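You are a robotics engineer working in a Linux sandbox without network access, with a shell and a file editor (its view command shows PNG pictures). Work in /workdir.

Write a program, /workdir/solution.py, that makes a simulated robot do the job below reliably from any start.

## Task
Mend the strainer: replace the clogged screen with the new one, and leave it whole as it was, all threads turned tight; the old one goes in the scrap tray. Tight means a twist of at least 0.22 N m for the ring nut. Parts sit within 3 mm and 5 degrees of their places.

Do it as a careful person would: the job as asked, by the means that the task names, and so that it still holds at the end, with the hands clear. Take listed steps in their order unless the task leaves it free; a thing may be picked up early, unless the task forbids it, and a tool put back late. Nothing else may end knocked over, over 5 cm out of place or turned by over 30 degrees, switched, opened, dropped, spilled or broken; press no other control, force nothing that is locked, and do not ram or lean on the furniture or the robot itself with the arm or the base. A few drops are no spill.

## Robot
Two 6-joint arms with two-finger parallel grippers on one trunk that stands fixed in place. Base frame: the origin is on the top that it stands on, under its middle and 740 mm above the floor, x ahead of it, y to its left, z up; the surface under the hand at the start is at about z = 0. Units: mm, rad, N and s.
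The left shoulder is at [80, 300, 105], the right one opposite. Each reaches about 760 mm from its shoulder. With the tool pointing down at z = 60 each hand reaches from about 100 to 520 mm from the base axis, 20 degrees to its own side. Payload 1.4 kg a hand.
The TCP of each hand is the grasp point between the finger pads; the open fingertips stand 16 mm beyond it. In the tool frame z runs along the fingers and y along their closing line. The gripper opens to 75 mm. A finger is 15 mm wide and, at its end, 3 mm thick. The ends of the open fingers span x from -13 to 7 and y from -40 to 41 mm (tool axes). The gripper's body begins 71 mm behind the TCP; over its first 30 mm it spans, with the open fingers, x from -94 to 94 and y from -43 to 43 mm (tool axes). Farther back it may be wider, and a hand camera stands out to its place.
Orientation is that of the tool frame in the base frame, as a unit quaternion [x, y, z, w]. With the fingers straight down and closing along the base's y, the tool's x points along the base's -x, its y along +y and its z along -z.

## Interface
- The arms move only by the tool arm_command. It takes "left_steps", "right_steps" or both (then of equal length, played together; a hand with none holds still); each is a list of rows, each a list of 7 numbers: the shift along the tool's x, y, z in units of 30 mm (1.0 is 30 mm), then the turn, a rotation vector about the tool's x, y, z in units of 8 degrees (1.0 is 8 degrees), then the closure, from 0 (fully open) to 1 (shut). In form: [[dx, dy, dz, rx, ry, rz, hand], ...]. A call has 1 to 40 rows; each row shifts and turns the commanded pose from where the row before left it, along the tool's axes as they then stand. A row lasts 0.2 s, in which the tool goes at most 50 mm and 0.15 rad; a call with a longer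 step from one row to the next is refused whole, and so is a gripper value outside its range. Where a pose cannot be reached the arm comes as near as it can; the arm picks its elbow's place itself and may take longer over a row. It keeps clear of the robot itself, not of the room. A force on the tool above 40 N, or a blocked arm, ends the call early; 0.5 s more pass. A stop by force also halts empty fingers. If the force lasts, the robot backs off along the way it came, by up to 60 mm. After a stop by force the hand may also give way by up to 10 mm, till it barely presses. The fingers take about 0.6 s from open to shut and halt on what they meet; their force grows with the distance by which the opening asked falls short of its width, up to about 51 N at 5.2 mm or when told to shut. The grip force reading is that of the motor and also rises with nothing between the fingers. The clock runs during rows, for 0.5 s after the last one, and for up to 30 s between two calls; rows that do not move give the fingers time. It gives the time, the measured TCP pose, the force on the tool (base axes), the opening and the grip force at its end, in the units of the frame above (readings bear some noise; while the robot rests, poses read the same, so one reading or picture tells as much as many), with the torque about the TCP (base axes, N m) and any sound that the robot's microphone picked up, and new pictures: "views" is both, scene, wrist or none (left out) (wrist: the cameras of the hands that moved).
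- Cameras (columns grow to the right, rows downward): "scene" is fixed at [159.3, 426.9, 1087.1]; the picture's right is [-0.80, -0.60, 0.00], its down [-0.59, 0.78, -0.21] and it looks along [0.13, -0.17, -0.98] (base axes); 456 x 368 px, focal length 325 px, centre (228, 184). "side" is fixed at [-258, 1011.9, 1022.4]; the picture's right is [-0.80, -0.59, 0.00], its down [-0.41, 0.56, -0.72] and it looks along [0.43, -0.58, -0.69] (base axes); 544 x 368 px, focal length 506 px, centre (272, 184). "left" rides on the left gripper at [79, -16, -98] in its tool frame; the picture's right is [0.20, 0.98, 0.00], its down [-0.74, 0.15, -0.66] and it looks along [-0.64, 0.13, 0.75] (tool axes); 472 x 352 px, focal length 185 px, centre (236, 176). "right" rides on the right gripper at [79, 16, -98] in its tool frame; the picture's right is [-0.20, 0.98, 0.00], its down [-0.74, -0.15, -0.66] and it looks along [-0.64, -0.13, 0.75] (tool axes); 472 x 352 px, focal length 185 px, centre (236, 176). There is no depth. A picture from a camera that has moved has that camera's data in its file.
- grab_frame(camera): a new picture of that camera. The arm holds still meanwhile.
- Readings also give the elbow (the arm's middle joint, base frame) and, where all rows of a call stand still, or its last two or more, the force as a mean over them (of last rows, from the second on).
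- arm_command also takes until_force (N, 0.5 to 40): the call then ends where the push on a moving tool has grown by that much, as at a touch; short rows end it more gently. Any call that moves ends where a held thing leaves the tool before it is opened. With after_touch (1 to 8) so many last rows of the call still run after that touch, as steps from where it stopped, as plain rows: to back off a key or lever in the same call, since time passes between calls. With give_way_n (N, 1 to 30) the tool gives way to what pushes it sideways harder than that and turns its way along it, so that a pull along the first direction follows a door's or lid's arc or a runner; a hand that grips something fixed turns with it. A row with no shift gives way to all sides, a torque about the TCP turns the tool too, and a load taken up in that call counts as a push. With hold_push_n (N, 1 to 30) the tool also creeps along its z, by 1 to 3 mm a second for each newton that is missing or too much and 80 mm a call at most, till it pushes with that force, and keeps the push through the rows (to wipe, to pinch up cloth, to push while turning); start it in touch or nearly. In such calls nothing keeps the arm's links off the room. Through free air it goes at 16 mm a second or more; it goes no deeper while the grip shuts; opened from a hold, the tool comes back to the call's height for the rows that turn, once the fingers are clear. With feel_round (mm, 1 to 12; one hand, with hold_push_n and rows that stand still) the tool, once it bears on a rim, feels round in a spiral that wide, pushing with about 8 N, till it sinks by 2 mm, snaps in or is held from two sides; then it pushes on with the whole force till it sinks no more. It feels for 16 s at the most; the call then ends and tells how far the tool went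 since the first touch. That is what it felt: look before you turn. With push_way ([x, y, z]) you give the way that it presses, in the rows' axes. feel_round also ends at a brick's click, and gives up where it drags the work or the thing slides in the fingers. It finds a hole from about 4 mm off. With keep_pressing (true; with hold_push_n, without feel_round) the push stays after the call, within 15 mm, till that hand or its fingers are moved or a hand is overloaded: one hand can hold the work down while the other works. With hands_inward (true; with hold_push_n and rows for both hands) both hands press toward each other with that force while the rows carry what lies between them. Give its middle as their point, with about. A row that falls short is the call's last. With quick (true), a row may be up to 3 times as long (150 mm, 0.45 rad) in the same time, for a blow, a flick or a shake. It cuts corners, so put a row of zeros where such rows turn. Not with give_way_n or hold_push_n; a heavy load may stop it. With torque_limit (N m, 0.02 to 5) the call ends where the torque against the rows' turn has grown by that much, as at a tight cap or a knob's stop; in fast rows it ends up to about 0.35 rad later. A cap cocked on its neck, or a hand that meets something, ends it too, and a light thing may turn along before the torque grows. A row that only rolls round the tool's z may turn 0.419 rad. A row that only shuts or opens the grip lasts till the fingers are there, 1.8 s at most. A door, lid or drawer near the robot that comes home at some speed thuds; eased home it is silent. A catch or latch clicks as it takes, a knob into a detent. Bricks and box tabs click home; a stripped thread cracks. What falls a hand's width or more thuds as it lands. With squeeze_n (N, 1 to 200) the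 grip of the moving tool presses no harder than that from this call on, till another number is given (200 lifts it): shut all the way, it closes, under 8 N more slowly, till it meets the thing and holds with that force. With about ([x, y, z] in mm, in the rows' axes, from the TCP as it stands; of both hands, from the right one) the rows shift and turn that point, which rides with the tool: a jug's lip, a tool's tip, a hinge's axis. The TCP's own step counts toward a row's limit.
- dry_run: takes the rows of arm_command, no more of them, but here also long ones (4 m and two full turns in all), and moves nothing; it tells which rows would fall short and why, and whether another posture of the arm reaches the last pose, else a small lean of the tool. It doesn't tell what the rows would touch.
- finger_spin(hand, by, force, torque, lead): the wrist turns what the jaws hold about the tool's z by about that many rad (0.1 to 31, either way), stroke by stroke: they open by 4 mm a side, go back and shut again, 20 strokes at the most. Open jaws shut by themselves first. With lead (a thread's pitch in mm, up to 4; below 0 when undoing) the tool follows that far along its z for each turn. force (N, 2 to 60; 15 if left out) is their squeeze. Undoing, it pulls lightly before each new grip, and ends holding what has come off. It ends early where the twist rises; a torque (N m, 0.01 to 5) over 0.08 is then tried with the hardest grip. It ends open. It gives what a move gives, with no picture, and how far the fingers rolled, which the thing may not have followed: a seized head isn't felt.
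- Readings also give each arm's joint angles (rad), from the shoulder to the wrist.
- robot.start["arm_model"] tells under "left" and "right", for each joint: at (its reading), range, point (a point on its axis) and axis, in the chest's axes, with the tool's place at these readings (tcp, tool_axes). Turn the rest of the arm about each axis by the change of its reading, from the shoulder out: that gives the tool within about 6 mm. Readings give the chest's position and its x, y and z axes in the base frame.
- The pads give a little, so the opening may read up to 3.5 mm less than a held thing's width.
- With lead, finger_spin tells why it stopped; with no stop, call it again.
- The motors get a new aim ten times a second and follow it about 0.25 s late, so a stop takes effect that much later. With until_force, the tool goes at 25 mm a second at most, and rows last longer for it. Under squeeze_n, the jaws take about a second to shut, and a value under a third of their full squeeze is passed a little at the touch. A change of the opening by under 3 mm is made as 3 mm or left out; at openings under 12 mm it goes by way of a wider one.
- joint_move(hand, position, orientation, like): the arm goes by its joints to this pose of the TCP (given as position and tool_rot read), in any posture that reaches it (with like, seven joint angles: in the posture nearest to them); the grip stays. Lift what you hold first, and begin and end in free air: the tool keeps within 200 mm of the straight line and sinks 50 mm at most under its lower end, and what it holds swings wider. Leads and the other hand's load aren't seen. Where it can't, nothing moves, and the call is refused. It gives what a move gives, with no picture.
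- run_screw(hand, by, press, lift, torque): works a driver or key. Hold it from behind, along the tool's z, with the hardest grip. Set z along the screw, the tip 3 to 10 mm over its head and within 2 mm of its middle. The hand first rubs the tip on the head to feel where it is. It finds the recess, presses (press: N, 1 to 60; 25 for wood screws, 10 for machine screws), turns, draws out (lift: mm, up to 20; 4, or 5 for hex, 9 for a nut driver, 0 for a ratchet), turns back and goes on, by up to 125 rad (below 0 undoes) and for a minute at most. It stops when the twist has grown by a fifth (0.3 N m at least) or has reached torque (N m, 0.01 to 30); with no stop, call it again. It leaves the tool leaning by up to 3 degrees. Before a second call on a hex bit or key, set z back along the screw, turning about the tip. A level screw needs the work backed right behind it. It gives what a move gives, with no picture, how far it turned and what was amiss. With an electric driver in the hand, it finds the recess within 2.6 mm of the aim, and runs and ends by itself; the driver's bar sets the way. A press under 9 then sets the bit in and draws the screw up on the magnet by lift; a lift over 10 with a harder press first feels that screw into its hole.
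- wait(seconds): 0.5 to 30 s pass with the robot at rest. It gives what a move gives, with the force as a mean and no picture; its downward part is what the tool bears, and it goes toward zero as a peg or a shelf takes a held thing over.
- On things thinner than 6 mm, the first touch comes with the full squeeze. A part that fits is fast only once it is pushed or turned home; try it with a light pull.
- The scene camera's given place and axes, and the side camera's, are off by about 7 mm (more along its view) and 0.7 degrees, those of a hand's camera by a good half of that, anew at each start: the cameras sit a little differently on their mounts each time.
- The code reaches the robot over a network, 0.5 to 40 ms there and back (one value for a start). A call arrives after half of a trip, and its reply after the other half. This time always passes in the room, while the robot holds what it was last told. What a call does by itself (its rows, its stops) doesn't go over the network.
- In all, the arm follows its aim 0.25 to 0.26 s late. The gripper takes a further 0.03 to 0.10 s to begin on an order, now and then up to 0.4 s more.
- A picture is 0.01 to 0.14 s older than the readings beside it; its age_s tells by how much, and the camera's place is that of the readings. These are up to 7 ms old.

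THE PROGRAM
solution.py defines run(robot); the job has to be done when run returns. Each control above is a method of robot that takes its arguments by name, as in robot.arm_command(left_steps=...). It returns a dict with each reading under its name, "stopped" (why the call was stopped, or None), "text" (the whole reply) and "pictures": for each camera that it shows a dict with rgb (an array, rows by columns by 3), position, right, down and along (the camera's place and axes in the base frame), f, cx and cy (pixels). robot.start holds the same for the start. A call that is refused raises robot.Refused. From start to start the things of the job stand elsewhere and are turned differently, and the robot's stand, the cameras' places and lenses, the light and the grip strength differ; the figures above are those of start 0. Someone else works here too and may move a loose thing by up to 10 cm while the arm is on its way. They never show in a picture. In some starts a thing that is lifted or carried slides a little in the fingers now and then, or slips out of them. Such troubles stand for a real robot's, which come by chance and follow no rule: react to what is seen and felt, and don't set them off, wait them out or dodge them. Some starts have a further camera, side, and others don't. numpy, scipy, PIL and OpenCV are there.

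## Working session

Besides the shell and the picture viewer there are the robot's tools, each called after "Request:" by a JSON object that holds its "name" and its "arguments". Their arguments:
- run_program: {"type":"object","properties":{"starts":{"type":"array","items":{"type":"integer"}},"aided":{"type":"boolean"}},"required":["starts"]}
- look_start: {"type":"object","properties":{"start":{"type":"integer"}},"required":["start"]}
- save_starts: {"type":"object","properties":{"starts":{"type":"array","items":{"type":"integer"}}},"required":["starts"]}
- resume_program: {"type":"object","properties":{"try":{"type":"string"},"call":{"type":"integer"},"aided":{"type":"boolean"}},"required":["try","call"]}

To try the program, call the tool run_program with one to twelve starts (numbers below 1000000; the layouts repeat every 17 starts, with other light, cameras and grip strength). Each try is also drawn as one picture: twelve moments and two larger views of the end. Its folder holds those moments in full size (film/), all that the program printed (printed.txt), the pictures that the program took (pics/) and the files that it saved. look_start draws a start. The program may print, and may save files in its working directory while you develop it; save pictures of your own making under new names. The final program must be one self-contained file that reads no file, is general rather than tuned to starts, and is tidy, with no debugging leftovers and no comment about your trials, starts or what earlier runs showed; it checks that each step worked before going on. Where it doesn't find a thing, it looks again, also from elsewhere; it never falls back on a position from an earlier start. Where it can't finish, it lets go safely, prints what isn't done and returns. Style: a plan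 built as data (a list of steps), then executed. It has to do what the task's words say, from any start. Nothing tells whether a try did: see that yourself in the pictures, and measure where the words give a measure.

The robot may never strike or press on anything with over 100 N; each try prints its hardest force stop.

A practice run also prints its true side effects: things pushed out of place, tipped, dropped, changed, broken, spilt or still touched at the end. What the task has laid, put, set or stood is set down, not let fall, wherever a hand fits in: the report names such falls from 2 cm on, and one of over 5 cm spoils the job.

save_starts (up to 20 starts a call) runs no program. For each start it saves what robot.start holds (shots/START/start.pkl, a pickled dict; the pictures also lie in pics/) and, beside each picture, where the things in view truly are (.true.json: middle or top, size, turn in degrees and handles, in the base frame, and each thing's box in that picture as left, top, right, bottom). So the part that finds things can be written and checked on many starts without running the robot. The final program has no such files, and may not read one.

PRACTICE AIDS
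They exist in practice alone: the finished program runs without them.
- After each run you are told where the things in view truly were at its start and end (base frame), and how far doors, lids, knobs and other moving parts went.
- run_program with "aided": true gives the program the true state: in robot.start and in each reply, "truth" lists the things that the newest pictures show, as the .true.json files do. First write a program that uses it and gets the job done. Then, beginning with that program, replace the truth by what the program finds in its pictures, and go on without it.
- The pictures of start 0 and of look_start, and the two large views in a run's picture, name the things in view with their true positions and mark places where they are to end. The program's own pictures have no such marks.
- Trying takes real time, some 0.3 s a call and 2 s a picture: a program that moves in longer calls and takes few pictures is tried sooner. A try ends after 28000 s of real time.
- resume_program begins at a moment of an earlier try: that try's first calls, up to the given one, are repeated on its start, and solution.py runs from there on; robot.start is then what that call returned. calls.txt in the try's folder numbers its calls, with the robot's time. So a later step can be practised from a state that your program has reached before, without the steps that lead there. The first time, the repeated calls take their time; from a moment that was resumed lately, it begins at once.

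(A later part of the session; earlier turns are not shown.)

View /workdir/view/m_scene_0.png

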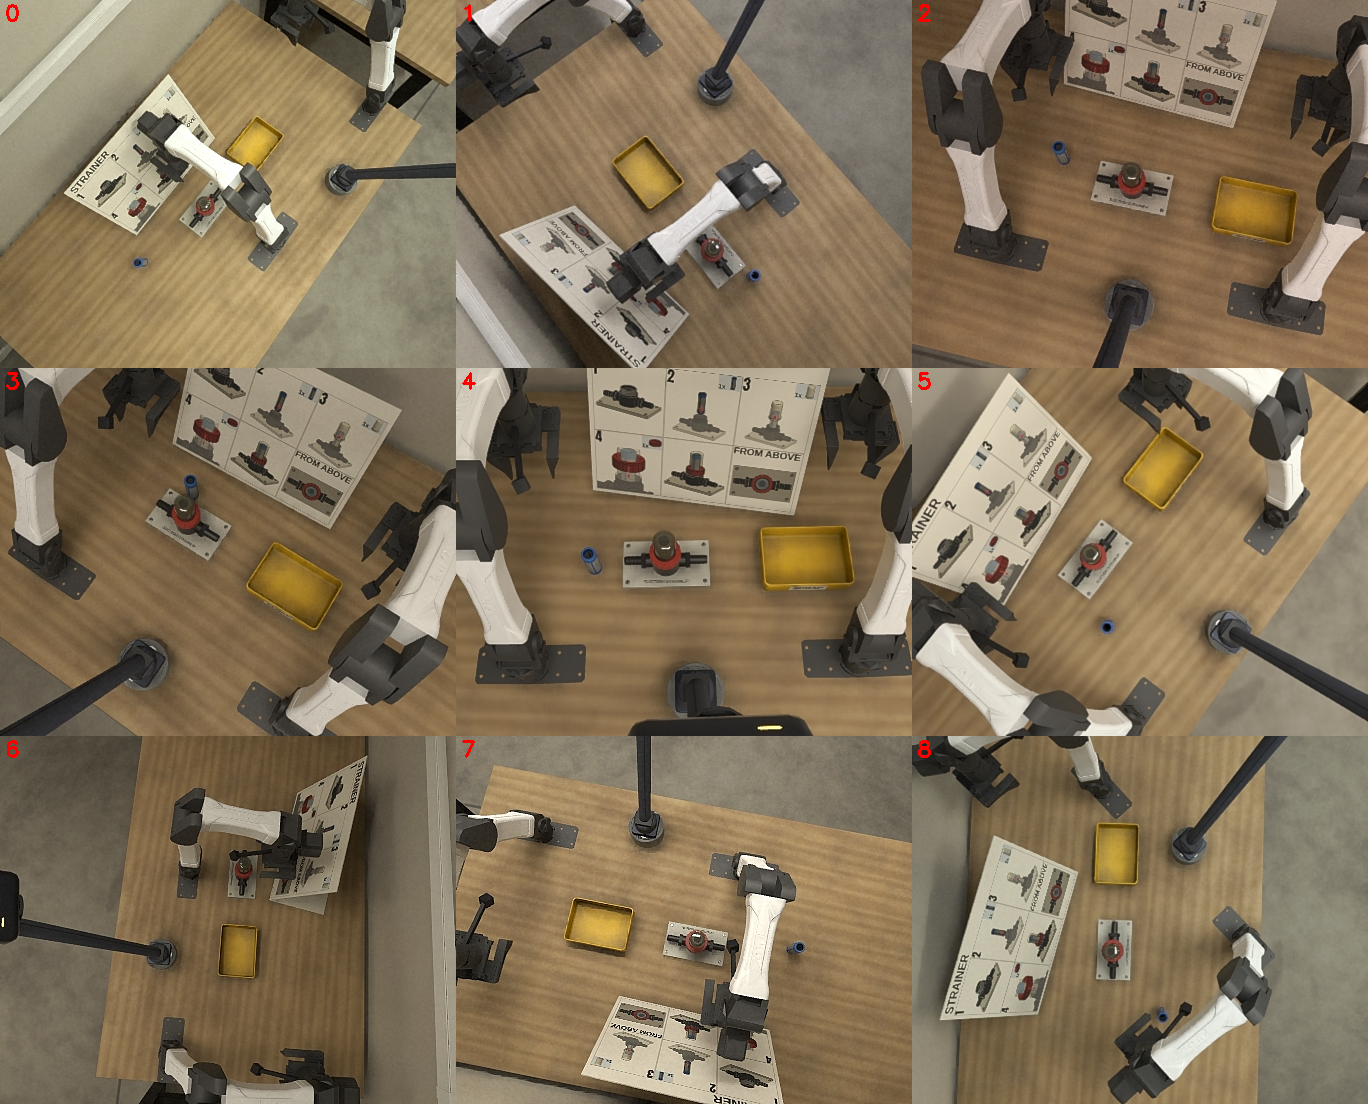

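View /workdir/view/m_scene_1.png

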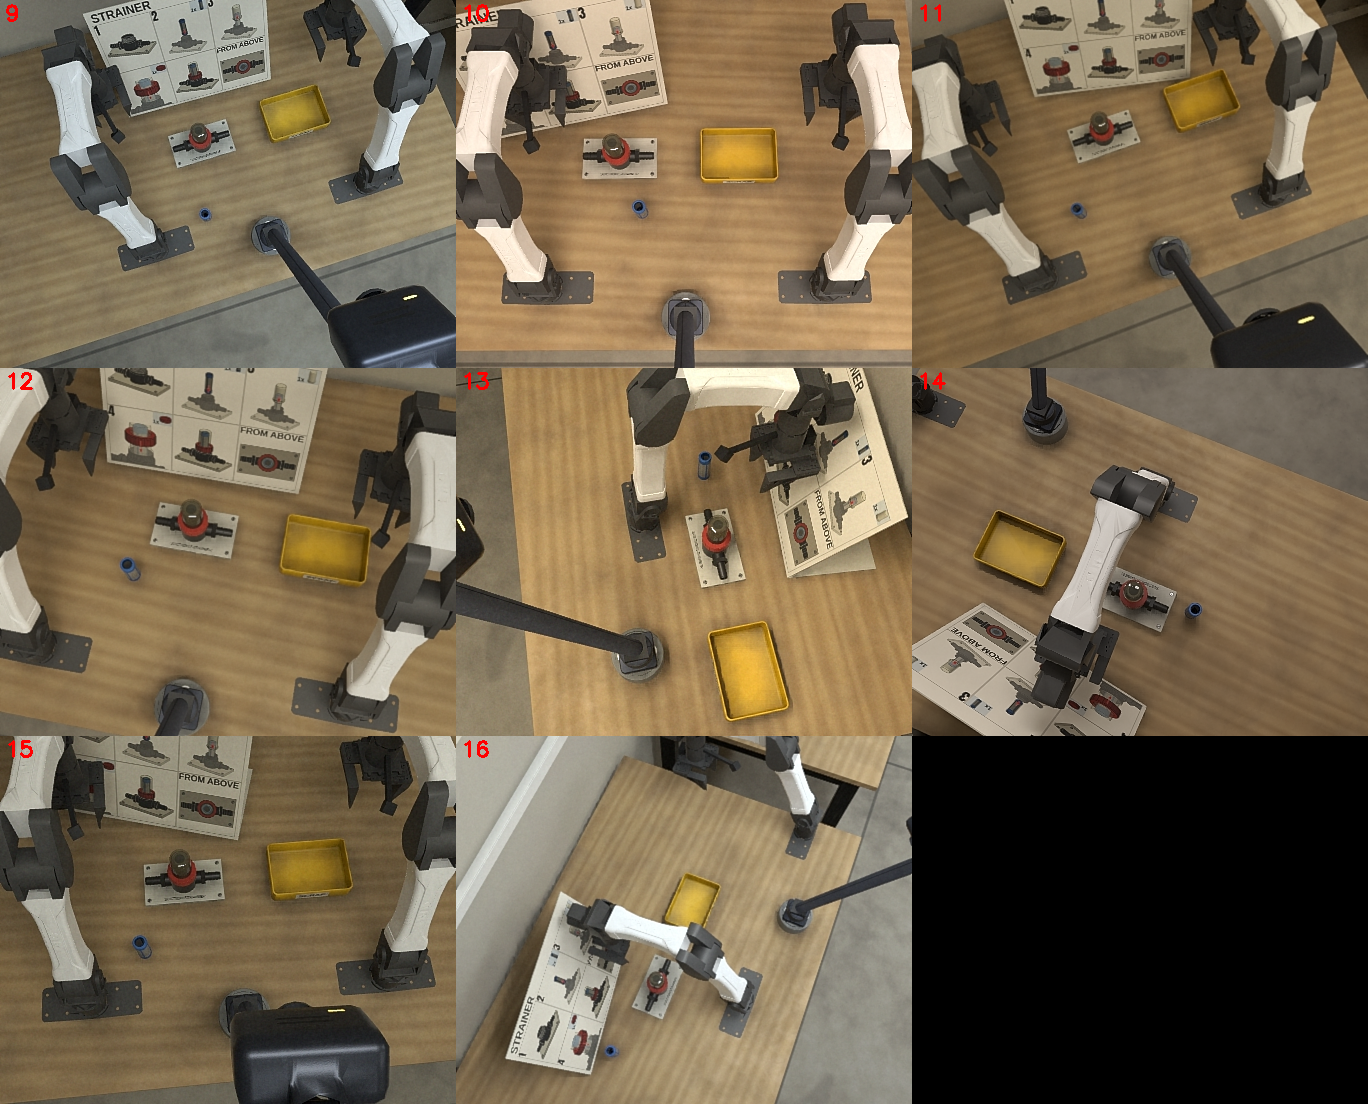

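View /workdir/view/m_side_0.png

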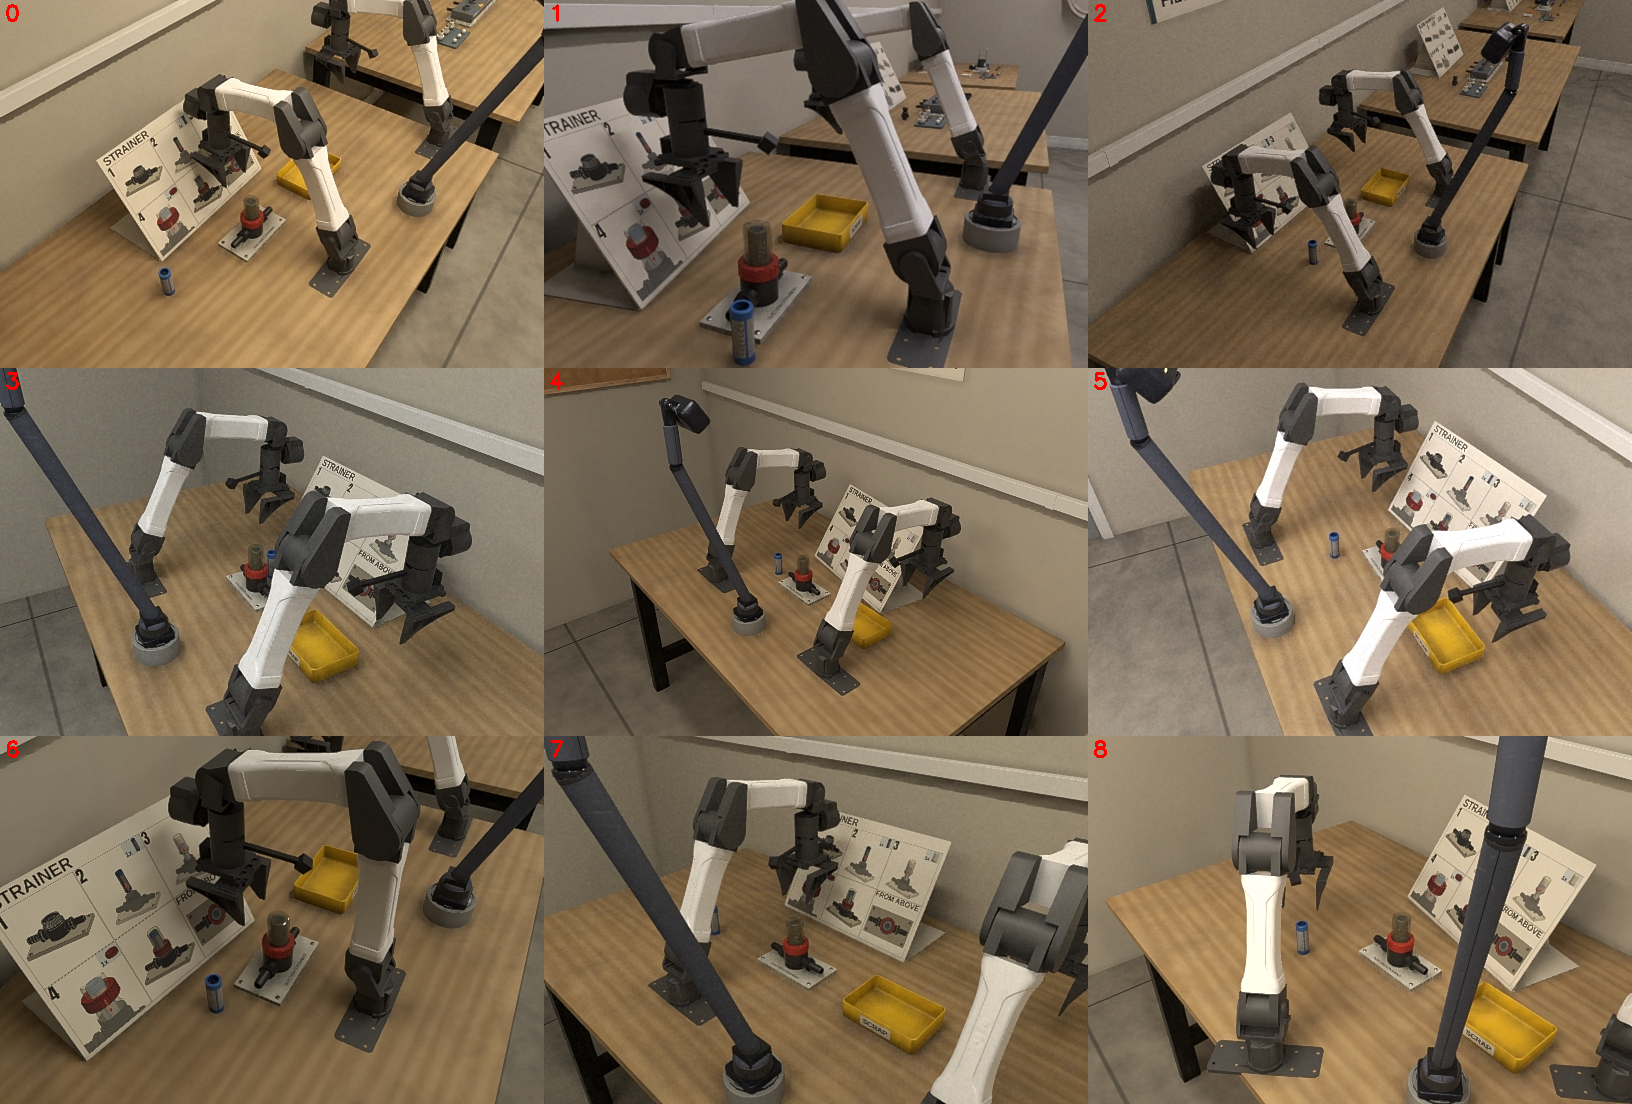

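```bash
cd /workdir; python3 -c "
import cv2,numpy as np
a=cv2.imread('shots/4/pics/000_scene.png')[0:230,110:400]
b=cv2.imread('shots/6/pics/000_side.png')[60:330,0:330]
c=cv2.imread('shots/1/pics/000_side.png')[190:368,130:290]
a=cv2.resize(a,None,fx=4,fy=4,interpolation=cv2.INTER_CUBIC)
c=cv2.resize(c,None,fx=5,fy=5,interpolation=cv2.INTER_CUBIC)
b=cv2.resize(b,None,fx=3.5,fy=3.5,interpolation=cv2.INTER_CUBIC)
cv2.imwrite('view/a.png',a);cv2.imwrite('view/b.png',b);cv2.imwrite('view/c.png',c)
"
```

```text
(no output)
```

View /workdir/view/a.png

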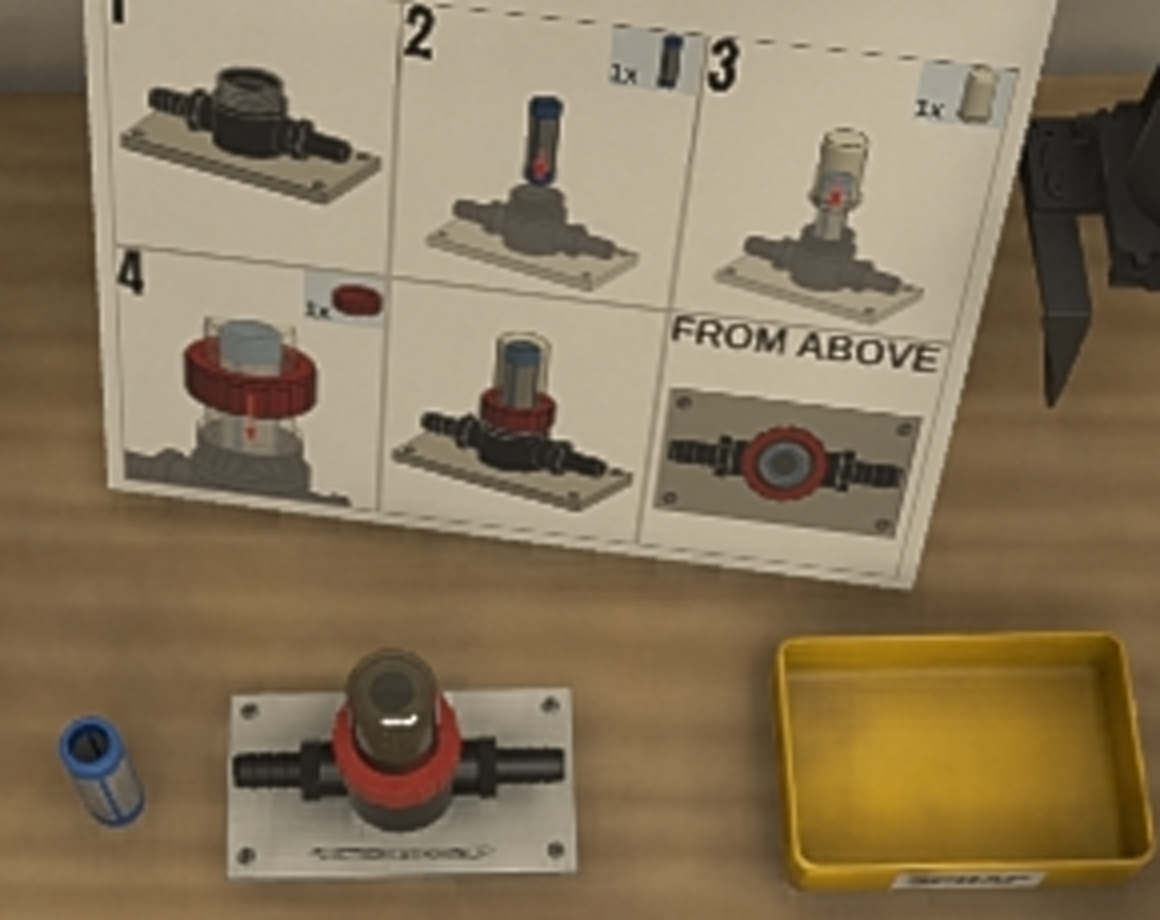

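View /workdir/view/b.png

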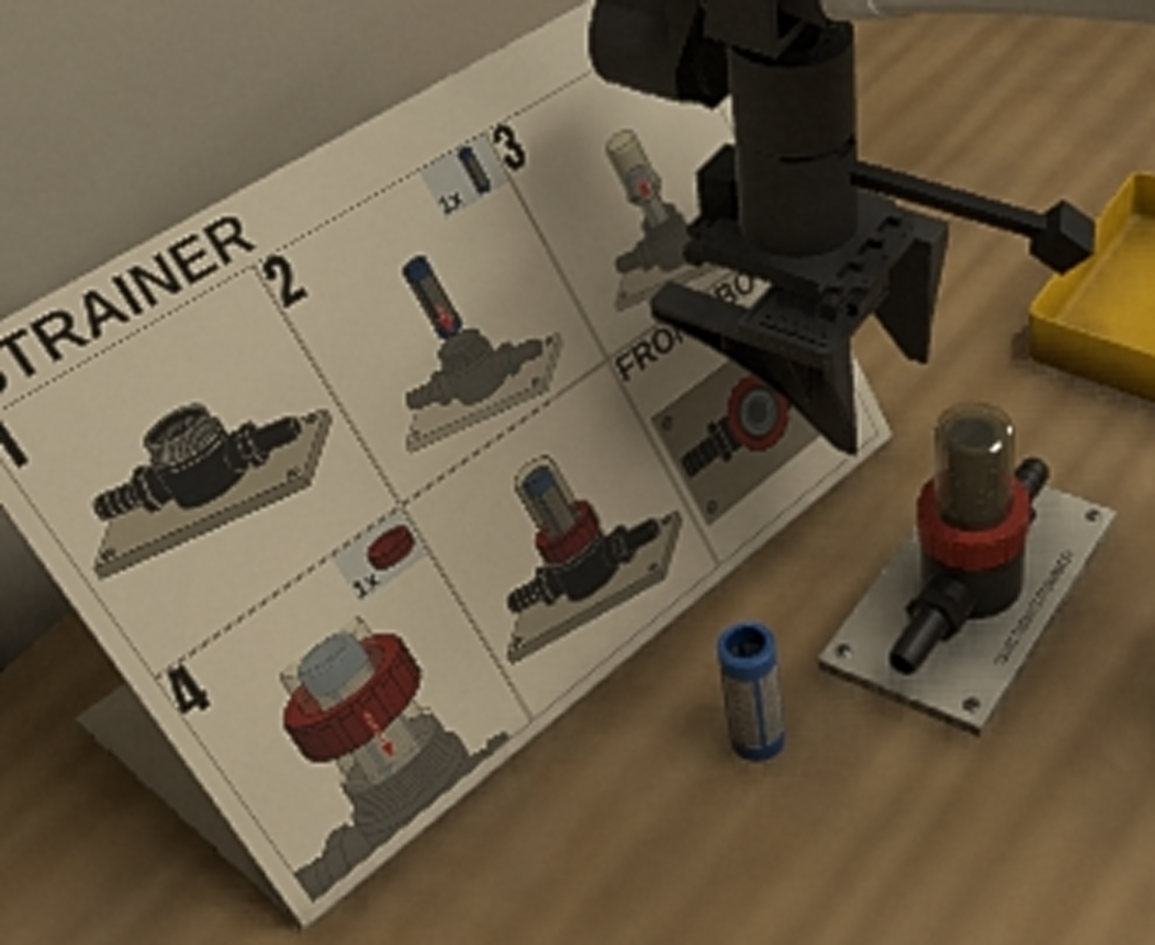

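View /workdir/view/c.png

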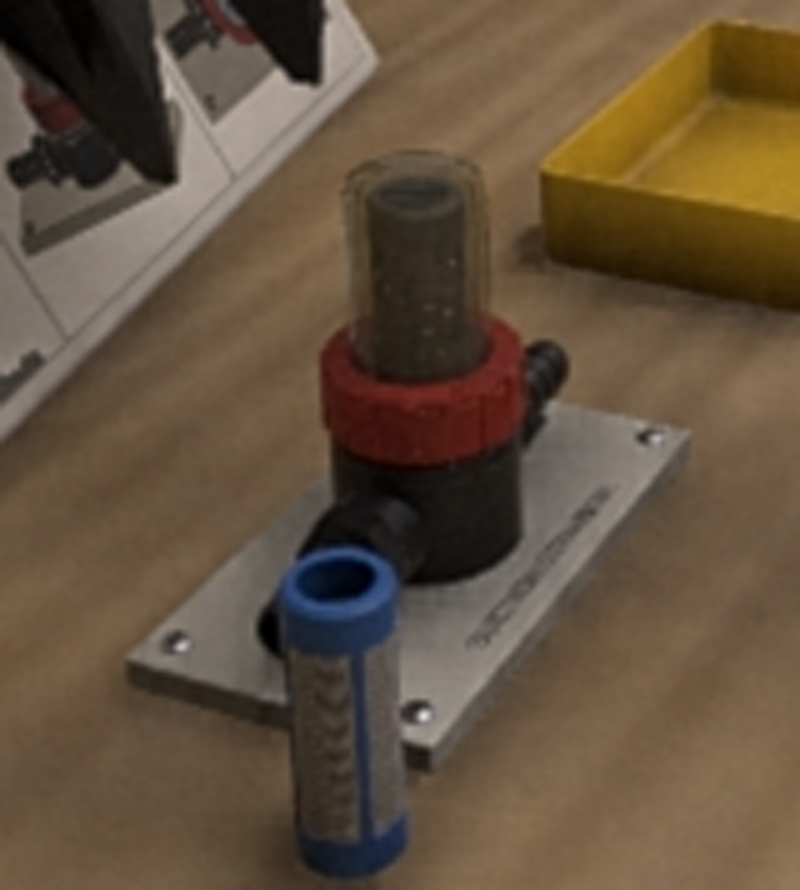

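```bash
mkdir -p /workdir/dev; cd /workdir/dev; cat > kin.py <<'EOF'
import numpy as np
from scipy.spatial.transform import Rotation as Rot

def rv(v):
    return Rot.from_rotvec(v).as_matrix()

class Arm:
    def __init__(self, start, hand):
        m = start["arm_model"][hand]
        keep = [i for i, a in enumerate(m["axis"]) if np.linalg.norm(a) > 0.5]
        self.keep = keep
        C = np.array(start["chest axes"], float).T
        o = np.array(start["chest position"], float)
        self.at = np.array(m["at"])[keep]
        self.lim = np.array(m["range"])[keep]
        self.pt = np.array(m["point"])[keep] @ C.T + o
        ax = np.array(m["axis"])[keep] @ C.T
        self.ax = ax / np.linalg.norm(ax, axis=1)[:, None]
        self.p0 = C @ np.array(m["tcp"]) + o
        self.R0 = Rot.from_matrix(C @ np.array(m["tool_axes"]).T).as_matrix()
    def fk(self, q, full=False):
        R = np.eye(3); t = np.zeros(3); pts = []; axs = []
        for i in range(6):
            pts.append(R @ self.pt[i] + t); axs.append(R @ self.ax[i])
            Ri = rv(self.ax[i] * (q[i] - self.at[i]))
            t = R @ (self.pt[i] - Ri @ self.pt[i]) + t
            R = R @ Ri
        p = R @ self.p0 + t
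        if full:
            return p, R @ self.R0, np.array(pts), np.array(axs)
        return p, R @ self.R0
    def ik(self, p, R, q=None):
        q = self.at.copy() if q is None else np.array(q, float)
        for _ in range(60):
            pp, RR, pts, axs = self.fk(q, True)
            e = np.r_[p - pp, 200 * Rot.from_matrix(R @ RR.T).as_rotvec()]
            if np.linalg.norm(e) < 0.05:
                return q, True
            J = np.vstack([np.cross(axs, pp - pts).T, 200 * axs.T])
            d = np.linalg.solve(J.T @ J + 4 * np.eye(6), J.T @ e)
            q = q + d * min(1, 0.4 / np.abs(d).max())
        return q, False
    def margin(self, q):
        return np.minimum(q - self.lim[:, 0], self.lim[:, 1] - q)

def tool_R(heading, pitch):
    """tool pointing down, leaning outward by pitch toward heading"""
    return rv([0, 0, heading]) @ rv([0, -pitch, 0]) @ np.diag([-1., 1, -1])
EOF
python3 - <<'EOF'
import pickle,sys,numpy as np
sys.path.insert(0,'/workdir/dev')
from kin import *
d=pickle.load(open('/workdir/shots/0/start.pkl','rb'))
A=Arm(d,'left')
print(tool_R(0,0.3))
for r in [172,190,245,260,314,326,373,383,450,520,560,595]:
    out=[]
    for pit in [0,10,20,30,40,50]:
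        zs=[]
        q=None
        for z in range(20,330,10):
            q1,ok=A.ik(np.array([60+r,300,z]),tool_R(0,np.radians(pit)),q)
            if ok: q=q1
            if ok and A.margin(q1).min()>0.02: zs.append(z)
        out.append((min(zs),max(zs)) if zs else None)
    print(r,out)
EOF
```

```text
[[-0.95533649  0.          0.29552021]
 [ 0.          1.          0.        ]
 [-0.29552021  0.         -0.95533649]]
172 [(20, 160), (20, 200), (20, 230), (20, 270), (20, 310), (20, 320)]
190 [(20, 170), (20, 200), (20, 240), (20, 280), (20, 320), (20, 320)]
245 [(20, 170), (20, 210), (20, 250), (20, 290), (20, 320), (20, 320)]
260 [(20, 170), (20, 210), (20, 250), (20, 300), (20, 320), (20, 320)]
314 [(20, 150), (20, 200), (20, 250), (20, 300), (20, 320), (20, 320)]
326 [(20, 150), (20, 200), (20, 250), (20, 300), (20, 320), (20, 320)]
373 [(20, 120), (20, 180), (20, 230), (20, 290), (20, 320), (20, 320)]
383 [(20, 120), (20, 180), (20, 230), (20, 280), (20, 320), (20, 320)]
450 [(20, 40), (20, 120), (20, 190), (20, 250), (20, 300), (20, 320)]
520 [None, None, (20, 100), (20, 170), (20, 240), (20, 300)]
560 [None, None, None, (20, 110), (20, 190), (20, 260)]
595 [None, None, None, (20, 20), (20, 130), (20, 210)]
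```

```bash
cd /workdir/dev; cat > base.py <<'EOF'
import pickle, time
class Hand:
    def __init__(self, robot, hand):
        self.robot, self.hand = robot, hand
        self.arm = Arm(robot.start, hand)
        self.log = []
        self.last = robot.start
        self.cp, self.cR = self.pose()
        self.grip = 0.0
    def pose(self):
        return np.array(self.last[self.hand + "_position"], float), Rot.from_quat(self.last[self.hand + "_tool_rot"]).as_matrix()
    def joints(self):
        return np.array(self.last[self.hand + "_joint angles"])[self.arm.keep]
    def note(self, tag, r):
        if self.hand + "_position" in r:
            self.last = r
        self.log.append((tag, self.cp.copy(), self.cR.copy(), dict(r)))
        p, R = self.pose()
        print(tag, "t", r.get("clock"), "cmd", self.cp.round(1), "err", (p - self.cp).round(1), np.degrees(Rot.from_matrix(R @ self.cR.T).as_rotvec()).round(1),
              "F", r.get(self.hand + "_force"), "T", r.get(self.hand + "_ft_torque"), "gap", r.get(self.hand + "_finger_gap"), r.get(self.hand + "_finger_force"), r.get("stopped"))
        return r
    def rows(self, p, R, step=25, turn=0.1, n=None):
        w = Rot.from_matrix(self.cR.T @ R).as_rotvec()
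        if n is None:
            n = int(max(1, np.ceil(np.linalg.norm(p - self.cp) / step), np.ceil(np.linalg.norm(w) / turn)))
        d = (p - self.cp) / n
        out = []
        for i in range(n):
            out.append(list(self.cR.T @ d / 30) + list(w / n / np.radians(8)) + [self.grip])
            self.cR = self.cR @ rv(w / n)
        self.cp = np.array(p, float)
        return out
    def move(self, p, R=None, tag="move", step=25, turn=0.1, rest=0, n=None, **kw):
        rows = self.rows(np.array(p, float), self.cR if R is None else R, step, turn, n)
        rows += [[0] * 6 + [self.grip]] * rest
        rows = [[float(x) for x in r] for r in rows]
        return self.note(tag, self.robot.arm_command(**{self.hand + "_steps": rows}, **kw))
    def setgrip(self, g, tag="grip", n=1, **kw):
        self.grip = g
        return self.note(tag, self.robot.arm_command(**{self.hand + "_steps": [[0] * 6 + [g]] * n}, **kw))
    def shot(self, cam=None, tag="shot"):
        return self.note(tag, self.robot.grab_frame(camera=cam or self.hand))
    def save(self):
        pickle.dump((dict(self.robot.start), self.log), open("log.pkl", "wb"))
def truth(r, name):
    t = r["truth"]
    t = t["things"] if isinstance(t, dict) and "things" in t else t
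    for o in t:
        if o["name"] == name and "centre" in o:
            return o
EOF
cat > e1.py <<'EOF'
def run(robot):
    H = Hand(robot, "left")
    import os
    print(os.getcwd(), robot.start["truth"])
    try:
        c = np.array(truth(robot.start, "ring nut")["centre"])
        b = np.array([60, 300.])
        hd = np.arctan2(c[1] - b[1], c[0] - b[0]); u = np.array([np.cos(hd), np.sin(hd), 0])
        for i in range(2):
            H.setgrip(0, "still")
        H.move([340, 300, 200], tool_R(0, np.radians(20)), "up")
        for i in range(2):
            H.setgrip(0, "still")
        r = H.move([c[0], c[1], 200], tool_R(hd, np.radians(20)), "over", views="both")
        print(r["text"])
        r = H.shot(); print(r["text"], r.keys())
        for i in range(3):
            p, R = H.pose()
            H.move(H.cp + (np.array([c[0], c[1], 200]) - p), None, "corr")
        for k in range(3):
            for i in range(5):
                H.move(H.cp + np.eye(3)[k] * 1.0, None, "nudge%d" % k)
            for i in range(5):
                H.move(H.cp - np.eye(3)[k] * 1.0, None, "back%d" % k)
        for (dr, z, pit, dh) in [(0, 170, 20, 0), (40, 170, 20, 0), (60, 170, 10, 0), (40, 165, 10, 0.6), (40, 165, 10, -0.6), (0, 165, 5, 0), (0, 200, 35, 0)]:
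            uu = np.array([np.cos(hd + dh), np.sin(hd + dh), 0])
            H.move(np.array([c[0], c[1], z]) + dr * uu, tool_R(hd + dh, np.radians(pit)), "view", rest=1, views="wrist")
        for g in (0.25, 0.5, 1.0, 0.0):
            H.setgrip(g, views="wrist")
    finally:
        H.save()
EOF
cat kin.py base.py e1.py > ../solution.py
```

```text
(no output)
```

Request:
{"name": "run_program", "arguments": {"starts": [2], "aided": true}}

```text
start 2: the program ran to its end; ended at 48 s after 51 calls; force stops 0; side effects: none; picture: runs/002_start2/film.png
truly, at the start (base frame, mm): screen middle [285.0, 219.0, 39.0], turned -17.0 degrees; strainer bowl middle [250.0, 50.0, 93.0], turned -90.0 degrees; ring nut middle [250.0, 50.0, 62.0], turned -90.0 degrees; clogged screen middle [250.0, 50.0, 83.0], turned -90.0 degrees; scrap tray top [250.0, -220.0, 4.0], turned -90.0 degrees; scrap tray middle [250.0, -220.0, 20.0], turned -90.0 degrees; leaflet middle [554.0, 55.0, 133.0], turned -94.0 degrees
truly, at the end (base frame, mm): screen middle [285.0, 219.0, 39.0], turned -17.0 degrees; strainer bowl middle [250.0, 50.0, 93.0], turned -90.0 degrees; ring nut middle [250.0, 50.0, 62.0], turned -90.0 degrees; clogged screen middle [250.0, 50.0, 83.0], turned -90.0 degrees; scrap tray top [250.0, -220.0, 4.0], turned -90.0 degrees; scrap tray middle [250.0, -220.0, 20.0], turned -90.0 degrees; leaflet middle [554.0, 55.0, 133.0], turned -94.0 degrees
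.01] gap 75.1 0.0 None
nudge2 t 26.4 cmd [249.5  48.2 203.7] err [ 0.6  1.2 -0.2] [ 0.  -0.1 -0.1] F [-1.5, 1.2, -1.0] T [-0.05, 0.02, 0.0] gap 75.1 0.2 None
nudge2 t 27.1 cmd [249.5  48.2 204.7] err [ 0.6  0.7 -0.4] [ 0.  -0.1 -0.1] F [-1.0, 1.3, -1.8] T [-0.04, -0.02, 0.0] gap 75.1 0.1 None
nudge2 t 27.8 cmd [249.5  48.2 205.7] err [ 0.7  0.6 -0.7] [ 0.  -0.1 -0.1] F [-0.5, 1.7, -2.0] T [-0.01, 0.01, -0.01] gap 75.1 0.1 None
back2 t 28.6 cmd [249.5  48.2 204.7] err [0.8 0.7 0.4] [ 0.  -0.1 -0.1] F [1.8, -1.2, 2.4] T [0.04, 0.04, 0.03] gap 75.1 0.1 None
back2 t 29.3 cmd [249.5  48.2 203.7] err [0.7 0.4 0.9] [ 0.  -0.1 -0.1] F [0.4, 0.7, 0.2] T [0.05, 0.0, -0.01] gap 75.1 0.1 None
back2 t 30.0 cmd [249.5  48.2 202.7] err [0.3 0.5 0.5] [ 0.2  0.1 -0.1] F [-0.2, 0.9, 0.4] T [0.05, 0.03, -0.03] gap 75.1 0.1 None
back2 t 30.8 cmd [249.5  48.2 201.7] err [0.4 0.7 0.2] [ 0.2  0.1 -0.1] F [0.5, 0.2, 1.3] T [0.04, 0.01, -0.04] gap 75.1 0.2 None
back2 t 31.5 cmd [249.5  48.2 200.7] err [0.3 0.7 0.2] [ 0.4  0.1 -0.1] F [1.7, -0.9, 0.7] T [0.01, 0.01, 0.0] gap 75.1 0.1 None
view t 32.6 cmd [250.  50. 170.] err [ 0.3 -0.2  0.4] [0.4 0.2 0. ] F [0.4, -1.8, 1.5] T [0.05, 0.01, 0.02] gap 75.1 0.0 None
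view t 33.8 cmd [274.2  18.2 170. ] err [-0.7  1.2  0.4] [-0.1 -0.2 -0. ] F [-3.3, 3.0, -4.2] T [-0.01, -0.05, 0.04] gap 75.1 0.0 None
view t 34.9 cmd [286.3   2.2 170. ] err [-0.   0.6  0.6] [-0.3 -0.3 -0.2] F [1.9, -2.8, 2.9] T [0.04, 0.01, 0.01] gap 75.1 0.0 None
view t 37.0 cmd [288.   37.4 165. ] err [-1.  -1.4 -2.3] [ 0.2  0.2 -0.2] F [3.8, -3.4, 3.7] T [0.01, 0.05, -0.04] gap 75.1 0.0 None
view t 40.2 cmd [252.  10. 165.] err [ 1.1 -0.6 -0.7] [-0.1  0.   0.1] F [1.0, -1.7, 1.9] T [-0.01, -0.04, 0.04] gap 75.1 0.1 None
view t 42.3 cmd [250.  50. 165.] err [-0.2 -2.  -0.6] [-0.1  0.2 -0.5] F [0.2, -2.4, 0.6] T [-0.05, 0.01, -0.05] gap 75.1 0.0 None
view t 44.2 cmd [250.  50. 200.] err [ 0.1  1.1 -0.6] [0.6 0.4 0.2] F [-0.3, -1.9, 1.9] T [0.05, 0.0, 0.03] gap 75.1 0.0 None
grip t 45.2 cmd [250.  50. 200.] err [-0.1  1.  -0.3] [0.3 0.3 0.2] F [0.4, -1.0, -0.1] T [0.01, 0.01, 0.02] gap 56.0 0.1 None
grip t 46.1 cmd [250.  50. 200.] err [ 0.2  1.2 -0.4] [0.3 0.4 0.3] F [-0.4, 0.6, -1.3] T [0.01, 0.0, 0.01] gap 38.0 0.1 None
grip t 47.1 cmd [250.  50. 200.] err [-0.1  1.2 -0.4] [0.3 0.3 0.2] F [-0.4, -0.1, -0.3] T [0.0, 0.0, 0.01] gap 0.0 40.4 None
grip t 48.2 cmd [250.  50. 200.] err [ 0.6  0.9 -0.1] [0.2 0.2 0.3] F [-2.1, 0.5, -0.1] T [0.01, 0.01, 0.02] gap 75.1 0.0 None
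```

```bash
cd /workdir/runs/002_start2; ls . pics film; cut -c1-260 printed.txt | head -75; head -5 calls.txt
```

```text
.:
calls.txt
film
film.png
log.pkl
pics
printed.txt
solution.py

film:
00_0s.png
01_7s.png
02_12s.png
03_12s.png
04_18s.png
05_23s.png
06_28s.png
07_34s.png
08_40s.png
09_40s.png
10_45s.png
11_48s.png

pics:
000_left.json
000_left.png
000_right.json
000_right.png
000_scene.json
000_scene.png
000_side.json
000_side.png
006_left.json
006_left.png
006_scene.json
006_scene.png
007_left.json
007_left.png
045_left.json
045_left.png
046_left.json
046_left.png
048_left.json
048_left.png
049_left.json
049_left.png
050_left.json
050_left.png
052_left.json
052_left.png
053_left.json
053_left.png
054_left.json
054_left.png
056_left.json
056_left.png
057_left.json
057_left.png
058_left.json
058_left.png
/workdir/runs/002_start2 [{'name': 'screen', 'centre': [285.0, 219.0, 39.0], 'size': [28.0, 28.0, 78.0], 'yaw': -17.0, 'tilt': 0, 'foot_top_z': [0.0, 78.0]}, {'name': 'strainer bowl', 'centre': [250.0, 50.0, 93.0], 'size': [48.0, 48.0, 70.0], 'yaw': -90.0, 'ti
still t 0.8 cmd [398.  296.2 111.7] err [0. 0. 0.] [0. 0. 0.] F [-0.3, -0.7, -0.8] T [0.01, -0.02, 0.01] gap 75.1 0.0 None
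still t 1.5 cmd [398.  296.2 111.7] err [0. 0. 0.] [0. 0. 0.] F [-0.2, -0.1, 0.3] T [0.04, 0.0, -0.02] gap 75.1 0.1 None
up t 3.0 cmd [340. 300. 200.] err [ 1.8 -0.9 -0.7] [ 0.   0.4 -0.2] F [2.7, 0.1, 2.5] T [-0.03, 0.03, -0.01] gap 75.1 0.1 None
still t 3.8 cmd [340. 300. 200.] err [ 1.7 -0.4 -1.6] [ 0.   0.5 -0.1] F [1.4, -0.2, 2.3] T [-0.01, 0.05, 0.02] gap 75.1 0.1 None
still t 4.5 cmd [340. 300. 200.] err [ 1.6 -0.4 -1.6] [ 0.   0.5 -0.1] F [1.0, -0.7, 1.2] T [-0.01, 0.0, 0.01] gap 75.1 0.0 None
over t 7.3 cmd [250.  50. 200.] err [-0.1  1.3  0.1] [0.1 0.1 0.5] F [1.3, -1.8, 0.9] T [0.0, 0.01, 0.08] gap 75.1 0.0 None
clock: 7.3
left_position: [249.9, 51.3, 200.1]
left_tool_rot: [0.434, 0.884, -0.076, 0.155]
left_force: [1.3, -1.8, 0.9]
left_ft_torque: [0.0, 0.01, 0.08]
left_finger_gap: 75.1
left_finger_force: 0.0
left_joint angles: [0.92, 0.042, 0.0, 1.478, 1.274, 1.573, 0.005]
left_elbow: [79.2, 274.9, 369.1]
right_position: [398.1, -296.1, 121.2]
right_tool_rot: [-0.001, 1.0, 0.003, -0.01]
right_force: [0.9, 0.3, 0.0]
right_ft_torque: [-0.02, -0.01, 0.0]
right_finger_gap: 75.1
right_finger_force: 0.1
right_joint angles: [0.007, 0.454, 0.0, 1.286, 1.422, 1.564, 0.005]
right_elbow: [196.1, -299.1, 341.9]
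left joints allow a turn about the tool's z of: [2.094, -2.094]
chest position: [0.2, 0.2, 105.0]
chest axes: [[1.0, 0.0, 0.0], [0.0, 1.0, 0.0], [0.0, 0.0, 1.0]]
shot t None cmd [250.  50. 200.] err [-0.1  1.3  0.1] [0.1 0.1 0.5] F None T None gap None None None
taken dict_keys(['stopped', 'text', 'taken', 'truth', 'pictures'])
corr t 8.1 cmd [250.1  48.7 199.9] err [ 0.3  1.6 -0.3] [0.2 0.1 0.3] F [-1.3, 3.8, -3.2] T [0.07, 0.03, 0.03] gap 75.1 0.2 None
corr t 8.8 cmd [249.7  48.4 200.3] err [ 0.5  1.8 -0.7] [0.2 0.1 0.3] F [-0.3, 0.9, -0.6] T [0.02, -0.01, 0.01] gap 75.1 0.0 None
corr t 9.6 cmd [249.5  48.2 200.7] err [ 0.7  1.  -0.1] [-0.  -0.   0.2] F [-0.8, 1.3, -1.6] T [-0.02, -0.04, 0.0] gap 75.1 0.0 None
nudge0 t 10.3 cmd [250.5  48.2 200.7] err [ 0.1  1.  -0.1] [ 0.1 -0.1  0.2] F [-0.2, 1.3, -1.4] T [0.02, 0.01, 0.07] gap 75.1 0.1 None
nudge0 t 11.0 cmd [251.5  48.2 200.7] err [ 0.   1.2 -0.2] [ 0.1 -0.1  0.2] F [-2.4, 1.8, -1.7] T [-0.04, -0.03, 0.04] gap 75.1 0.1 None
nudge0 t 11.8 cmd [252.5  48.2 200.7] err [-0.2  0.7  0.2] [ 0.1 -0.1  0.1] F [-0.8, 0.8, -0.4] T [-0.01, 0.0, 0.03] gap 75.1 0.2 None
nudge0 t 12.5 cmd [253.5  48.2 200.7] err [-0.6  0.7 -0.9] [0.2 0.1 0.1] F [-1.1, 0.1, -1.5] T [-0.01, -0.03, 0.04] gap 75.1 0.0 None
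nudge0 t 13.2 cmd [254.5  48.2 200.7] err [-1.2  0.9 -0.9] [ 0.3 -0.   0. ] F [-0.7, 0.6, -0.8] T [0.0, -0.03, 0.0] gap 75.1 0.2 None
back0 t 13.9 cmd [253.5  48.2 200.7] err [-0.3  0.8 -0.8] [ 0.3 -0.   0. ] F [-1.5, 0.1, -1.4] T [0.01, -0.04, 0.05] gap 75.1 0.1 None
back0 t 14.7 cmd [252.5  48.2 200.7] err [ 0.2  0.4 -0.8] [ 0.3 -0.1 -0. ] F [-0.5, 0.0, -0.8] T [0.01, -0.06, 0.0] gap 75.1 0.1 None
back0 t 15.4 cmd [251.5  48.2 200.7] err [ 1.1  0.3 -0.7] [ 0.3 -0.1 -0. ] F [0.2, -0.4, 1.1] T [0.01, -0.01, 0.02] gap 75.1 0.1 None
back0 t 16.1 cmd [250.5  48.2 200.7] err [ 1.5 -0.1 -0.7] [ 0.3 -0.1 -0. ] F [0.9, -0.7, -0.6] T [0.02, -0.03, -0.02] gap 75.1 0.2 None
back0 t 16.9 cmd [249.5  48.2 200.7] err [ 2.1  0.2 -1. ] [ 0.3 -0.1 -0. ] F [0.4, 0.0, 0.9] T [0.02, -0.04, -0.01] gap 75.1 0.2 None
nudge1 t 17.6 cmd [249.5  49.2 200.7] err [ 1.1  0.9 -1.3] [ 0.4  0.1 -0.1] F [1.4, -1.8, 1.8] T [0.03, 0.04, -0.01] gap 75.1 0.0 None
nudge1 t 18.3 cmd [249.5  50.2 200.7] err [ 1.3  0.2 -0.9] [ 0.4  0.1 -0.1] F [0.5, -0.5, 1.3] T [0.01, 0.01, 0.0] gap 75.1 0.0 None
nudge1 t 19.1 cmd [249.5  51.2 200.7] err [ 1.3  0.1 -0.5] [ 0.2  0.1 -0. ] F [0.3, -1.8, 1.8] T [-0.01, 0.0, 0.0] gap 75.1 0.1 None
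nudge1 t 19.8 cmd [249.5  52.2 200.7] err [ 1.3 -0.9 -0.6] [ 0.2  0.1 -0. ] F [0.6, -1.8, 0.2] T [0.01, -0.02, -0.02] gap 75.1 0.1 None
nudge1 t 20.5 cmd [249.5  53.2 200.7] err [ 0.5  0.  -1.2] [0.4 0.  0. ] F [1.0, -2.0, 1.9] T [0.02, 0.0, 0.0] gap 75.1 0.1 None
back1 t 21.2 cmd [249.5  52.2 200.7] err [ 0.5  0.9 -1.3] [0.4 0.  0. ] F [-0.7, -0.6, -0.4] T [0.03, 0.02, 0.03] gap 75.1 0.0 None
back1 t 22.0 cmd [249.5  51.2 200.7] err [ 0.2  1.4 -1.2] [ 0.3  0.  -0.1] F [-1.4, 2.7, -1.1] T [-0.03, -0.02, 0.0] gap 75.1 0.1 None
back1 t 22.7 cmd [249.5  50.2 200.7] err [ 0.5  1.3 -0.1] [ 0.2 -0.  -0.1] F [-1.3, 1.0, -1.5] T [-0.03, -0.04, 0.0] gap 75.1 0.1 None
back1 t 23.4 cmd [249.5  49.2 200.7] err [-0.2  1.5 -0.6] [ 0.2 -0.  -0.1] F [-0.5, 1.7, -1.2] T [0.01, 0.0, -0.02] gap 75.1 0.1 None
back1 t 24.2 cmd [249.5  48.2 200.7] err [-0.2  2.6 -0.5] [ 0.2 -0.  -0.1] F [-0.1, 1.0, -1.7] T [-0.03, -0.03, 0.0] gap 75.1 0.1 None
nudge2 t 24.9 cmd [249.5  48.2 201.7] err [-0.1  1.6 -0.2] [-0.  -0.1 -0. ] F [-0.2, 2.3, -0.8] T [0.0, 0.0, -0.02] gap 75.1 0.0 None
nudge2 t 25.6 cmd [249.5  48.2 202.7] err [-0.1  1.5 -0.3] [-0.1 -0.2 -0. ] F [-0.1, 1.5, -1.2] T [-0.03, -0.04, -0.01] gap 75.1 0.0 None
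nudge2 t 26.4 cmd [249.5  48.2 203.7] err [ 0.6  1.2 -0.2] [ 0.  -0.1 -0.1] F [-1.5, 1.2, -1.0] T [-0.05, 0.02, 0.0] gap 75.1 0.2 None
nudge2 t 27.1 cmd [249.5  48.2 204.7] err [ 0.6  0.7 -0.4] [ 0.  -0.1 -0.1] F [-1.0, 1.3, -1.8] T [-0.04, -0.02, 0.0] gap 75.1 0.1 None
nudge2 t 27.8 cmd [249.5  48.2 205.7] err [ 0.7  0.6 -0.7] [ 0.  -0.1 -0.1] F [-0.5, 1.7, -2.0] T [-0.01, 0.01, -0.01] gap 75.1 0.1 None
back2 t 28.6 cmd [249.5  48.2 204.7] err [0.8 0.7 0.4] [ 0.  -0.1 -0.1] F [1.8, -1.2, 2.4] T [0.04, 0.04, 0.03] gap 75.1 0.1 None
back2 t 29.3 cmd [249.5  48.2 203.7] err [0.7 0.4 0.9] [ 0.  -0.1 -0.1] F [0.4, 0.7, 0.2] T [0.05, 0.0, -0.01] gap 75.1 0.1 None
back2 t 30.0 cmd [249.5  48.2 202.7] err [0.3 0.5 0.5] [ 0.2  0.1 -0.1] F [-0.2, 0.9, 0.4] T [0.05, 0.03, -0.03] gap 75.1 0.1 None
back2 t 30.8 cmd [249.5  48.2 201.7] err [0.4 0.7 0.2] [ 0.2  0.1 -0.1] F [0.5, 0.2, 1.3] T [0.04, 0.01, -0.04] gap 75.1 0.2 None
back2 t 31.5 cmd [249.5  48.2 200.7] err [0.3 0.7 0.2] [ 0.4  0.1 -0.1] F [1.7, -0.9, 0.7] T [0.01, 0.01, 0.0] gap 75.1 0.1 None
view t 32.6 cmd [250.  50. 170.] err [ 0.3 -0.2  0.4] [0.4 0.2 0. ] F [0.4, -1.8, 1.5] T [0.05, 0.01, 0.02] gap 75.1 0.0 None
view t 33.8 cmd [274.2  18.2 170. ] err [-0.7  1.2  0.4] [-0.1 -0.2 -0. ] F [-3.3, 3.0, -4.2] T [-0.01, -0.05, 0.04] gap 75.1 0.0 None
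view t 34.9 cmd [286.3   2.2 170. ] err [-0.   0.6  0.6] [-0.3 -0.3 -0.2] F [1.9, -2.8, 2.9] T [0.04, 0.01, 0.01] gap 75.1 0.0 None
view t 37.0 cmd [288.   37.4 165. ] err [-1.  -1.4 -2.3] [ 0.2  0.2 -0.2] F [3.8, -3.4, 3.7] T [0.01, 0.05, -0.04] gap 75.1 0.0 None
view t 40.2 cmd [252.  10. 165.] err [ 1.1 -0.6 -0.7] [-0.1  0.   0.1] F [1.0, -1.7, 1.9] T [-0.01, -0.04, 0.04] gap 75.1 0.1 None
view t 42.3 cmd [250.  50. 165.] err [-0.2 -2.  -0.6] [-0.1  0.2 -0.5] F [0.2, -2.4, 0.6] T [-0.05, 0.01, -0.05] gap 75.1 0.0 None
view t 44.2 cmd [250.  50. 200.] err [ 0.1  1.1 -0.6] [0.6 0.4 0.2] F [-0.3, -1.9, 1.9] T [0.05, 0.0, 0.03] gap 75.1 0.0 None
grip t 45.2 cmd [250.  50. 200.] err [-0.1  1.  -0.3] [0.3 0.3 0.2] F [0.4, -1.0, -0.1] T [0.01, 0.01, 0.02] gap 56.0 0.1 None
grip t 46.1 cmd [250.  50. 200.] err [ 0.2  1.2 -0.4] [0.3 0.4 0.3] F [-0.4, 0.6, -1.3] T [0.01, 0.0, 0.01] gap 38.0 0.1 None
grip t 47.1 cmd [250.  50. 200.] err [-0.1  1.2 -0.4] [0.3 0.3 0.2] F [-0.4, -0.1, -0.3] T [0.0, 0.0, 0.01] gap 0.0 40.4 None
grip t 48.2 cmd [250.  50. 200.] err [ 0.6  0.9 -0.1] [0.2 0.2 0.3] F [-2.1, 0.5, -0.1] T [0.01, 0.01, 0.02] gap 75.1 0.0 None
1 0.8 s arm_command
2 1.5 s arm_command
3 3.0 s arm_command
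4 3.8 s arm_command
5 4.5 s arm_command
```

```bash
cd /workdir/dev; cat > vw.py <<'EOF'
import pickle,cv2,numpy as np
def load(run):
    import glob
    d=glob.glob(f'/workdir/runs/{run:03d}_*')[0]
    return pickle.load(open(d+'/log.pkl','rb'))
def proj(p,X):
    X=np.atleast_2d(X)-p['position']
    z=X@p['along']
    return np.c_[p['cx']+p['f']*(X@p['right'])/z, p['cy']+p['f']*(X@p['down'])/z]
def circ(c,r,z,n=48):
    a=np.linspace(0,2*np.pi,n)
    return np.c_[c[0]+r*np.cos(a),c[1]+r*np.sin(a),np.full(n,z)]
def big(rgb,k=2,gamma=1.0):
    im=cv2.resize(np.ascontiguousarray(rgb[...,::-1]),None,fx=k,fy=k,interpolation=cv2.INTER_CUBIC)
    if gamma!=1: im=(255*(im/255.)**gamma).astype(np.uint8)
    return im
def poly(im,uv,k,col,closed=False):
    cv2.polylines(im,[np.round((uv*k-0.5)*16).astype(np.int32)],closed,col,1,cv2.LINE_AA,4)
def grid(ims,w):
    ims=list(ims)
    h=max(i.shape[0] for i in ims); ww=max(i.shape[1] for i in ims)
    ims=[cv2.copyMakeBorder(i,0,h-i.shape[0],0,ww-i.shape[1],cv2.BORDER_CONSTANT) for i in ims]
    while len(ims)%w: ims.append(np.zeros_like(ims[0]))
    return np.vstack([np.hstack(ims[i:i+w]) for i in range(0,len(ims),w)])
EOF
python3 - <<'EOF'
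import sys; sys.path.insert(0,'/workdir/dev')
from vw import *
st,log=load(2)
ims=[]
for tag,cp,cR,r in log:
    if 'left' in r.get('pictures',{}) and tag in('view','over','grip'):
        p=r['pictures']['left']; im=big(p['rgb'],1,0.8)
        for rr,z in [(29,72),(29,52),(20,129)]:
            poly(im,proj(p,circ([250,50],rr,z)),1,(0,255,0))
        poly(im,proj(p,circ([285,219],14,78)),1,(0,255,0))
        ims.append(im)
        print([ (o['name'],o.get('box')) for o in r['truth'] if o['name']=='ring nut'])
cv2.imwrite('/workdir/view/a.png',grid(ims,3))
EOF
```

```text
[('ring nut', None)]
[('ring nut', None)]
[('ring nut', None)]
[('ring nut', None)]
[('ring nut', None)]
[('ring nut', None)]
[('ring nut', None)]
[('ring nut', None)]
[('ring nut', None)]
[('ring nut', None)]
[('ring nut', None)]
[('ring nut', None)]
```

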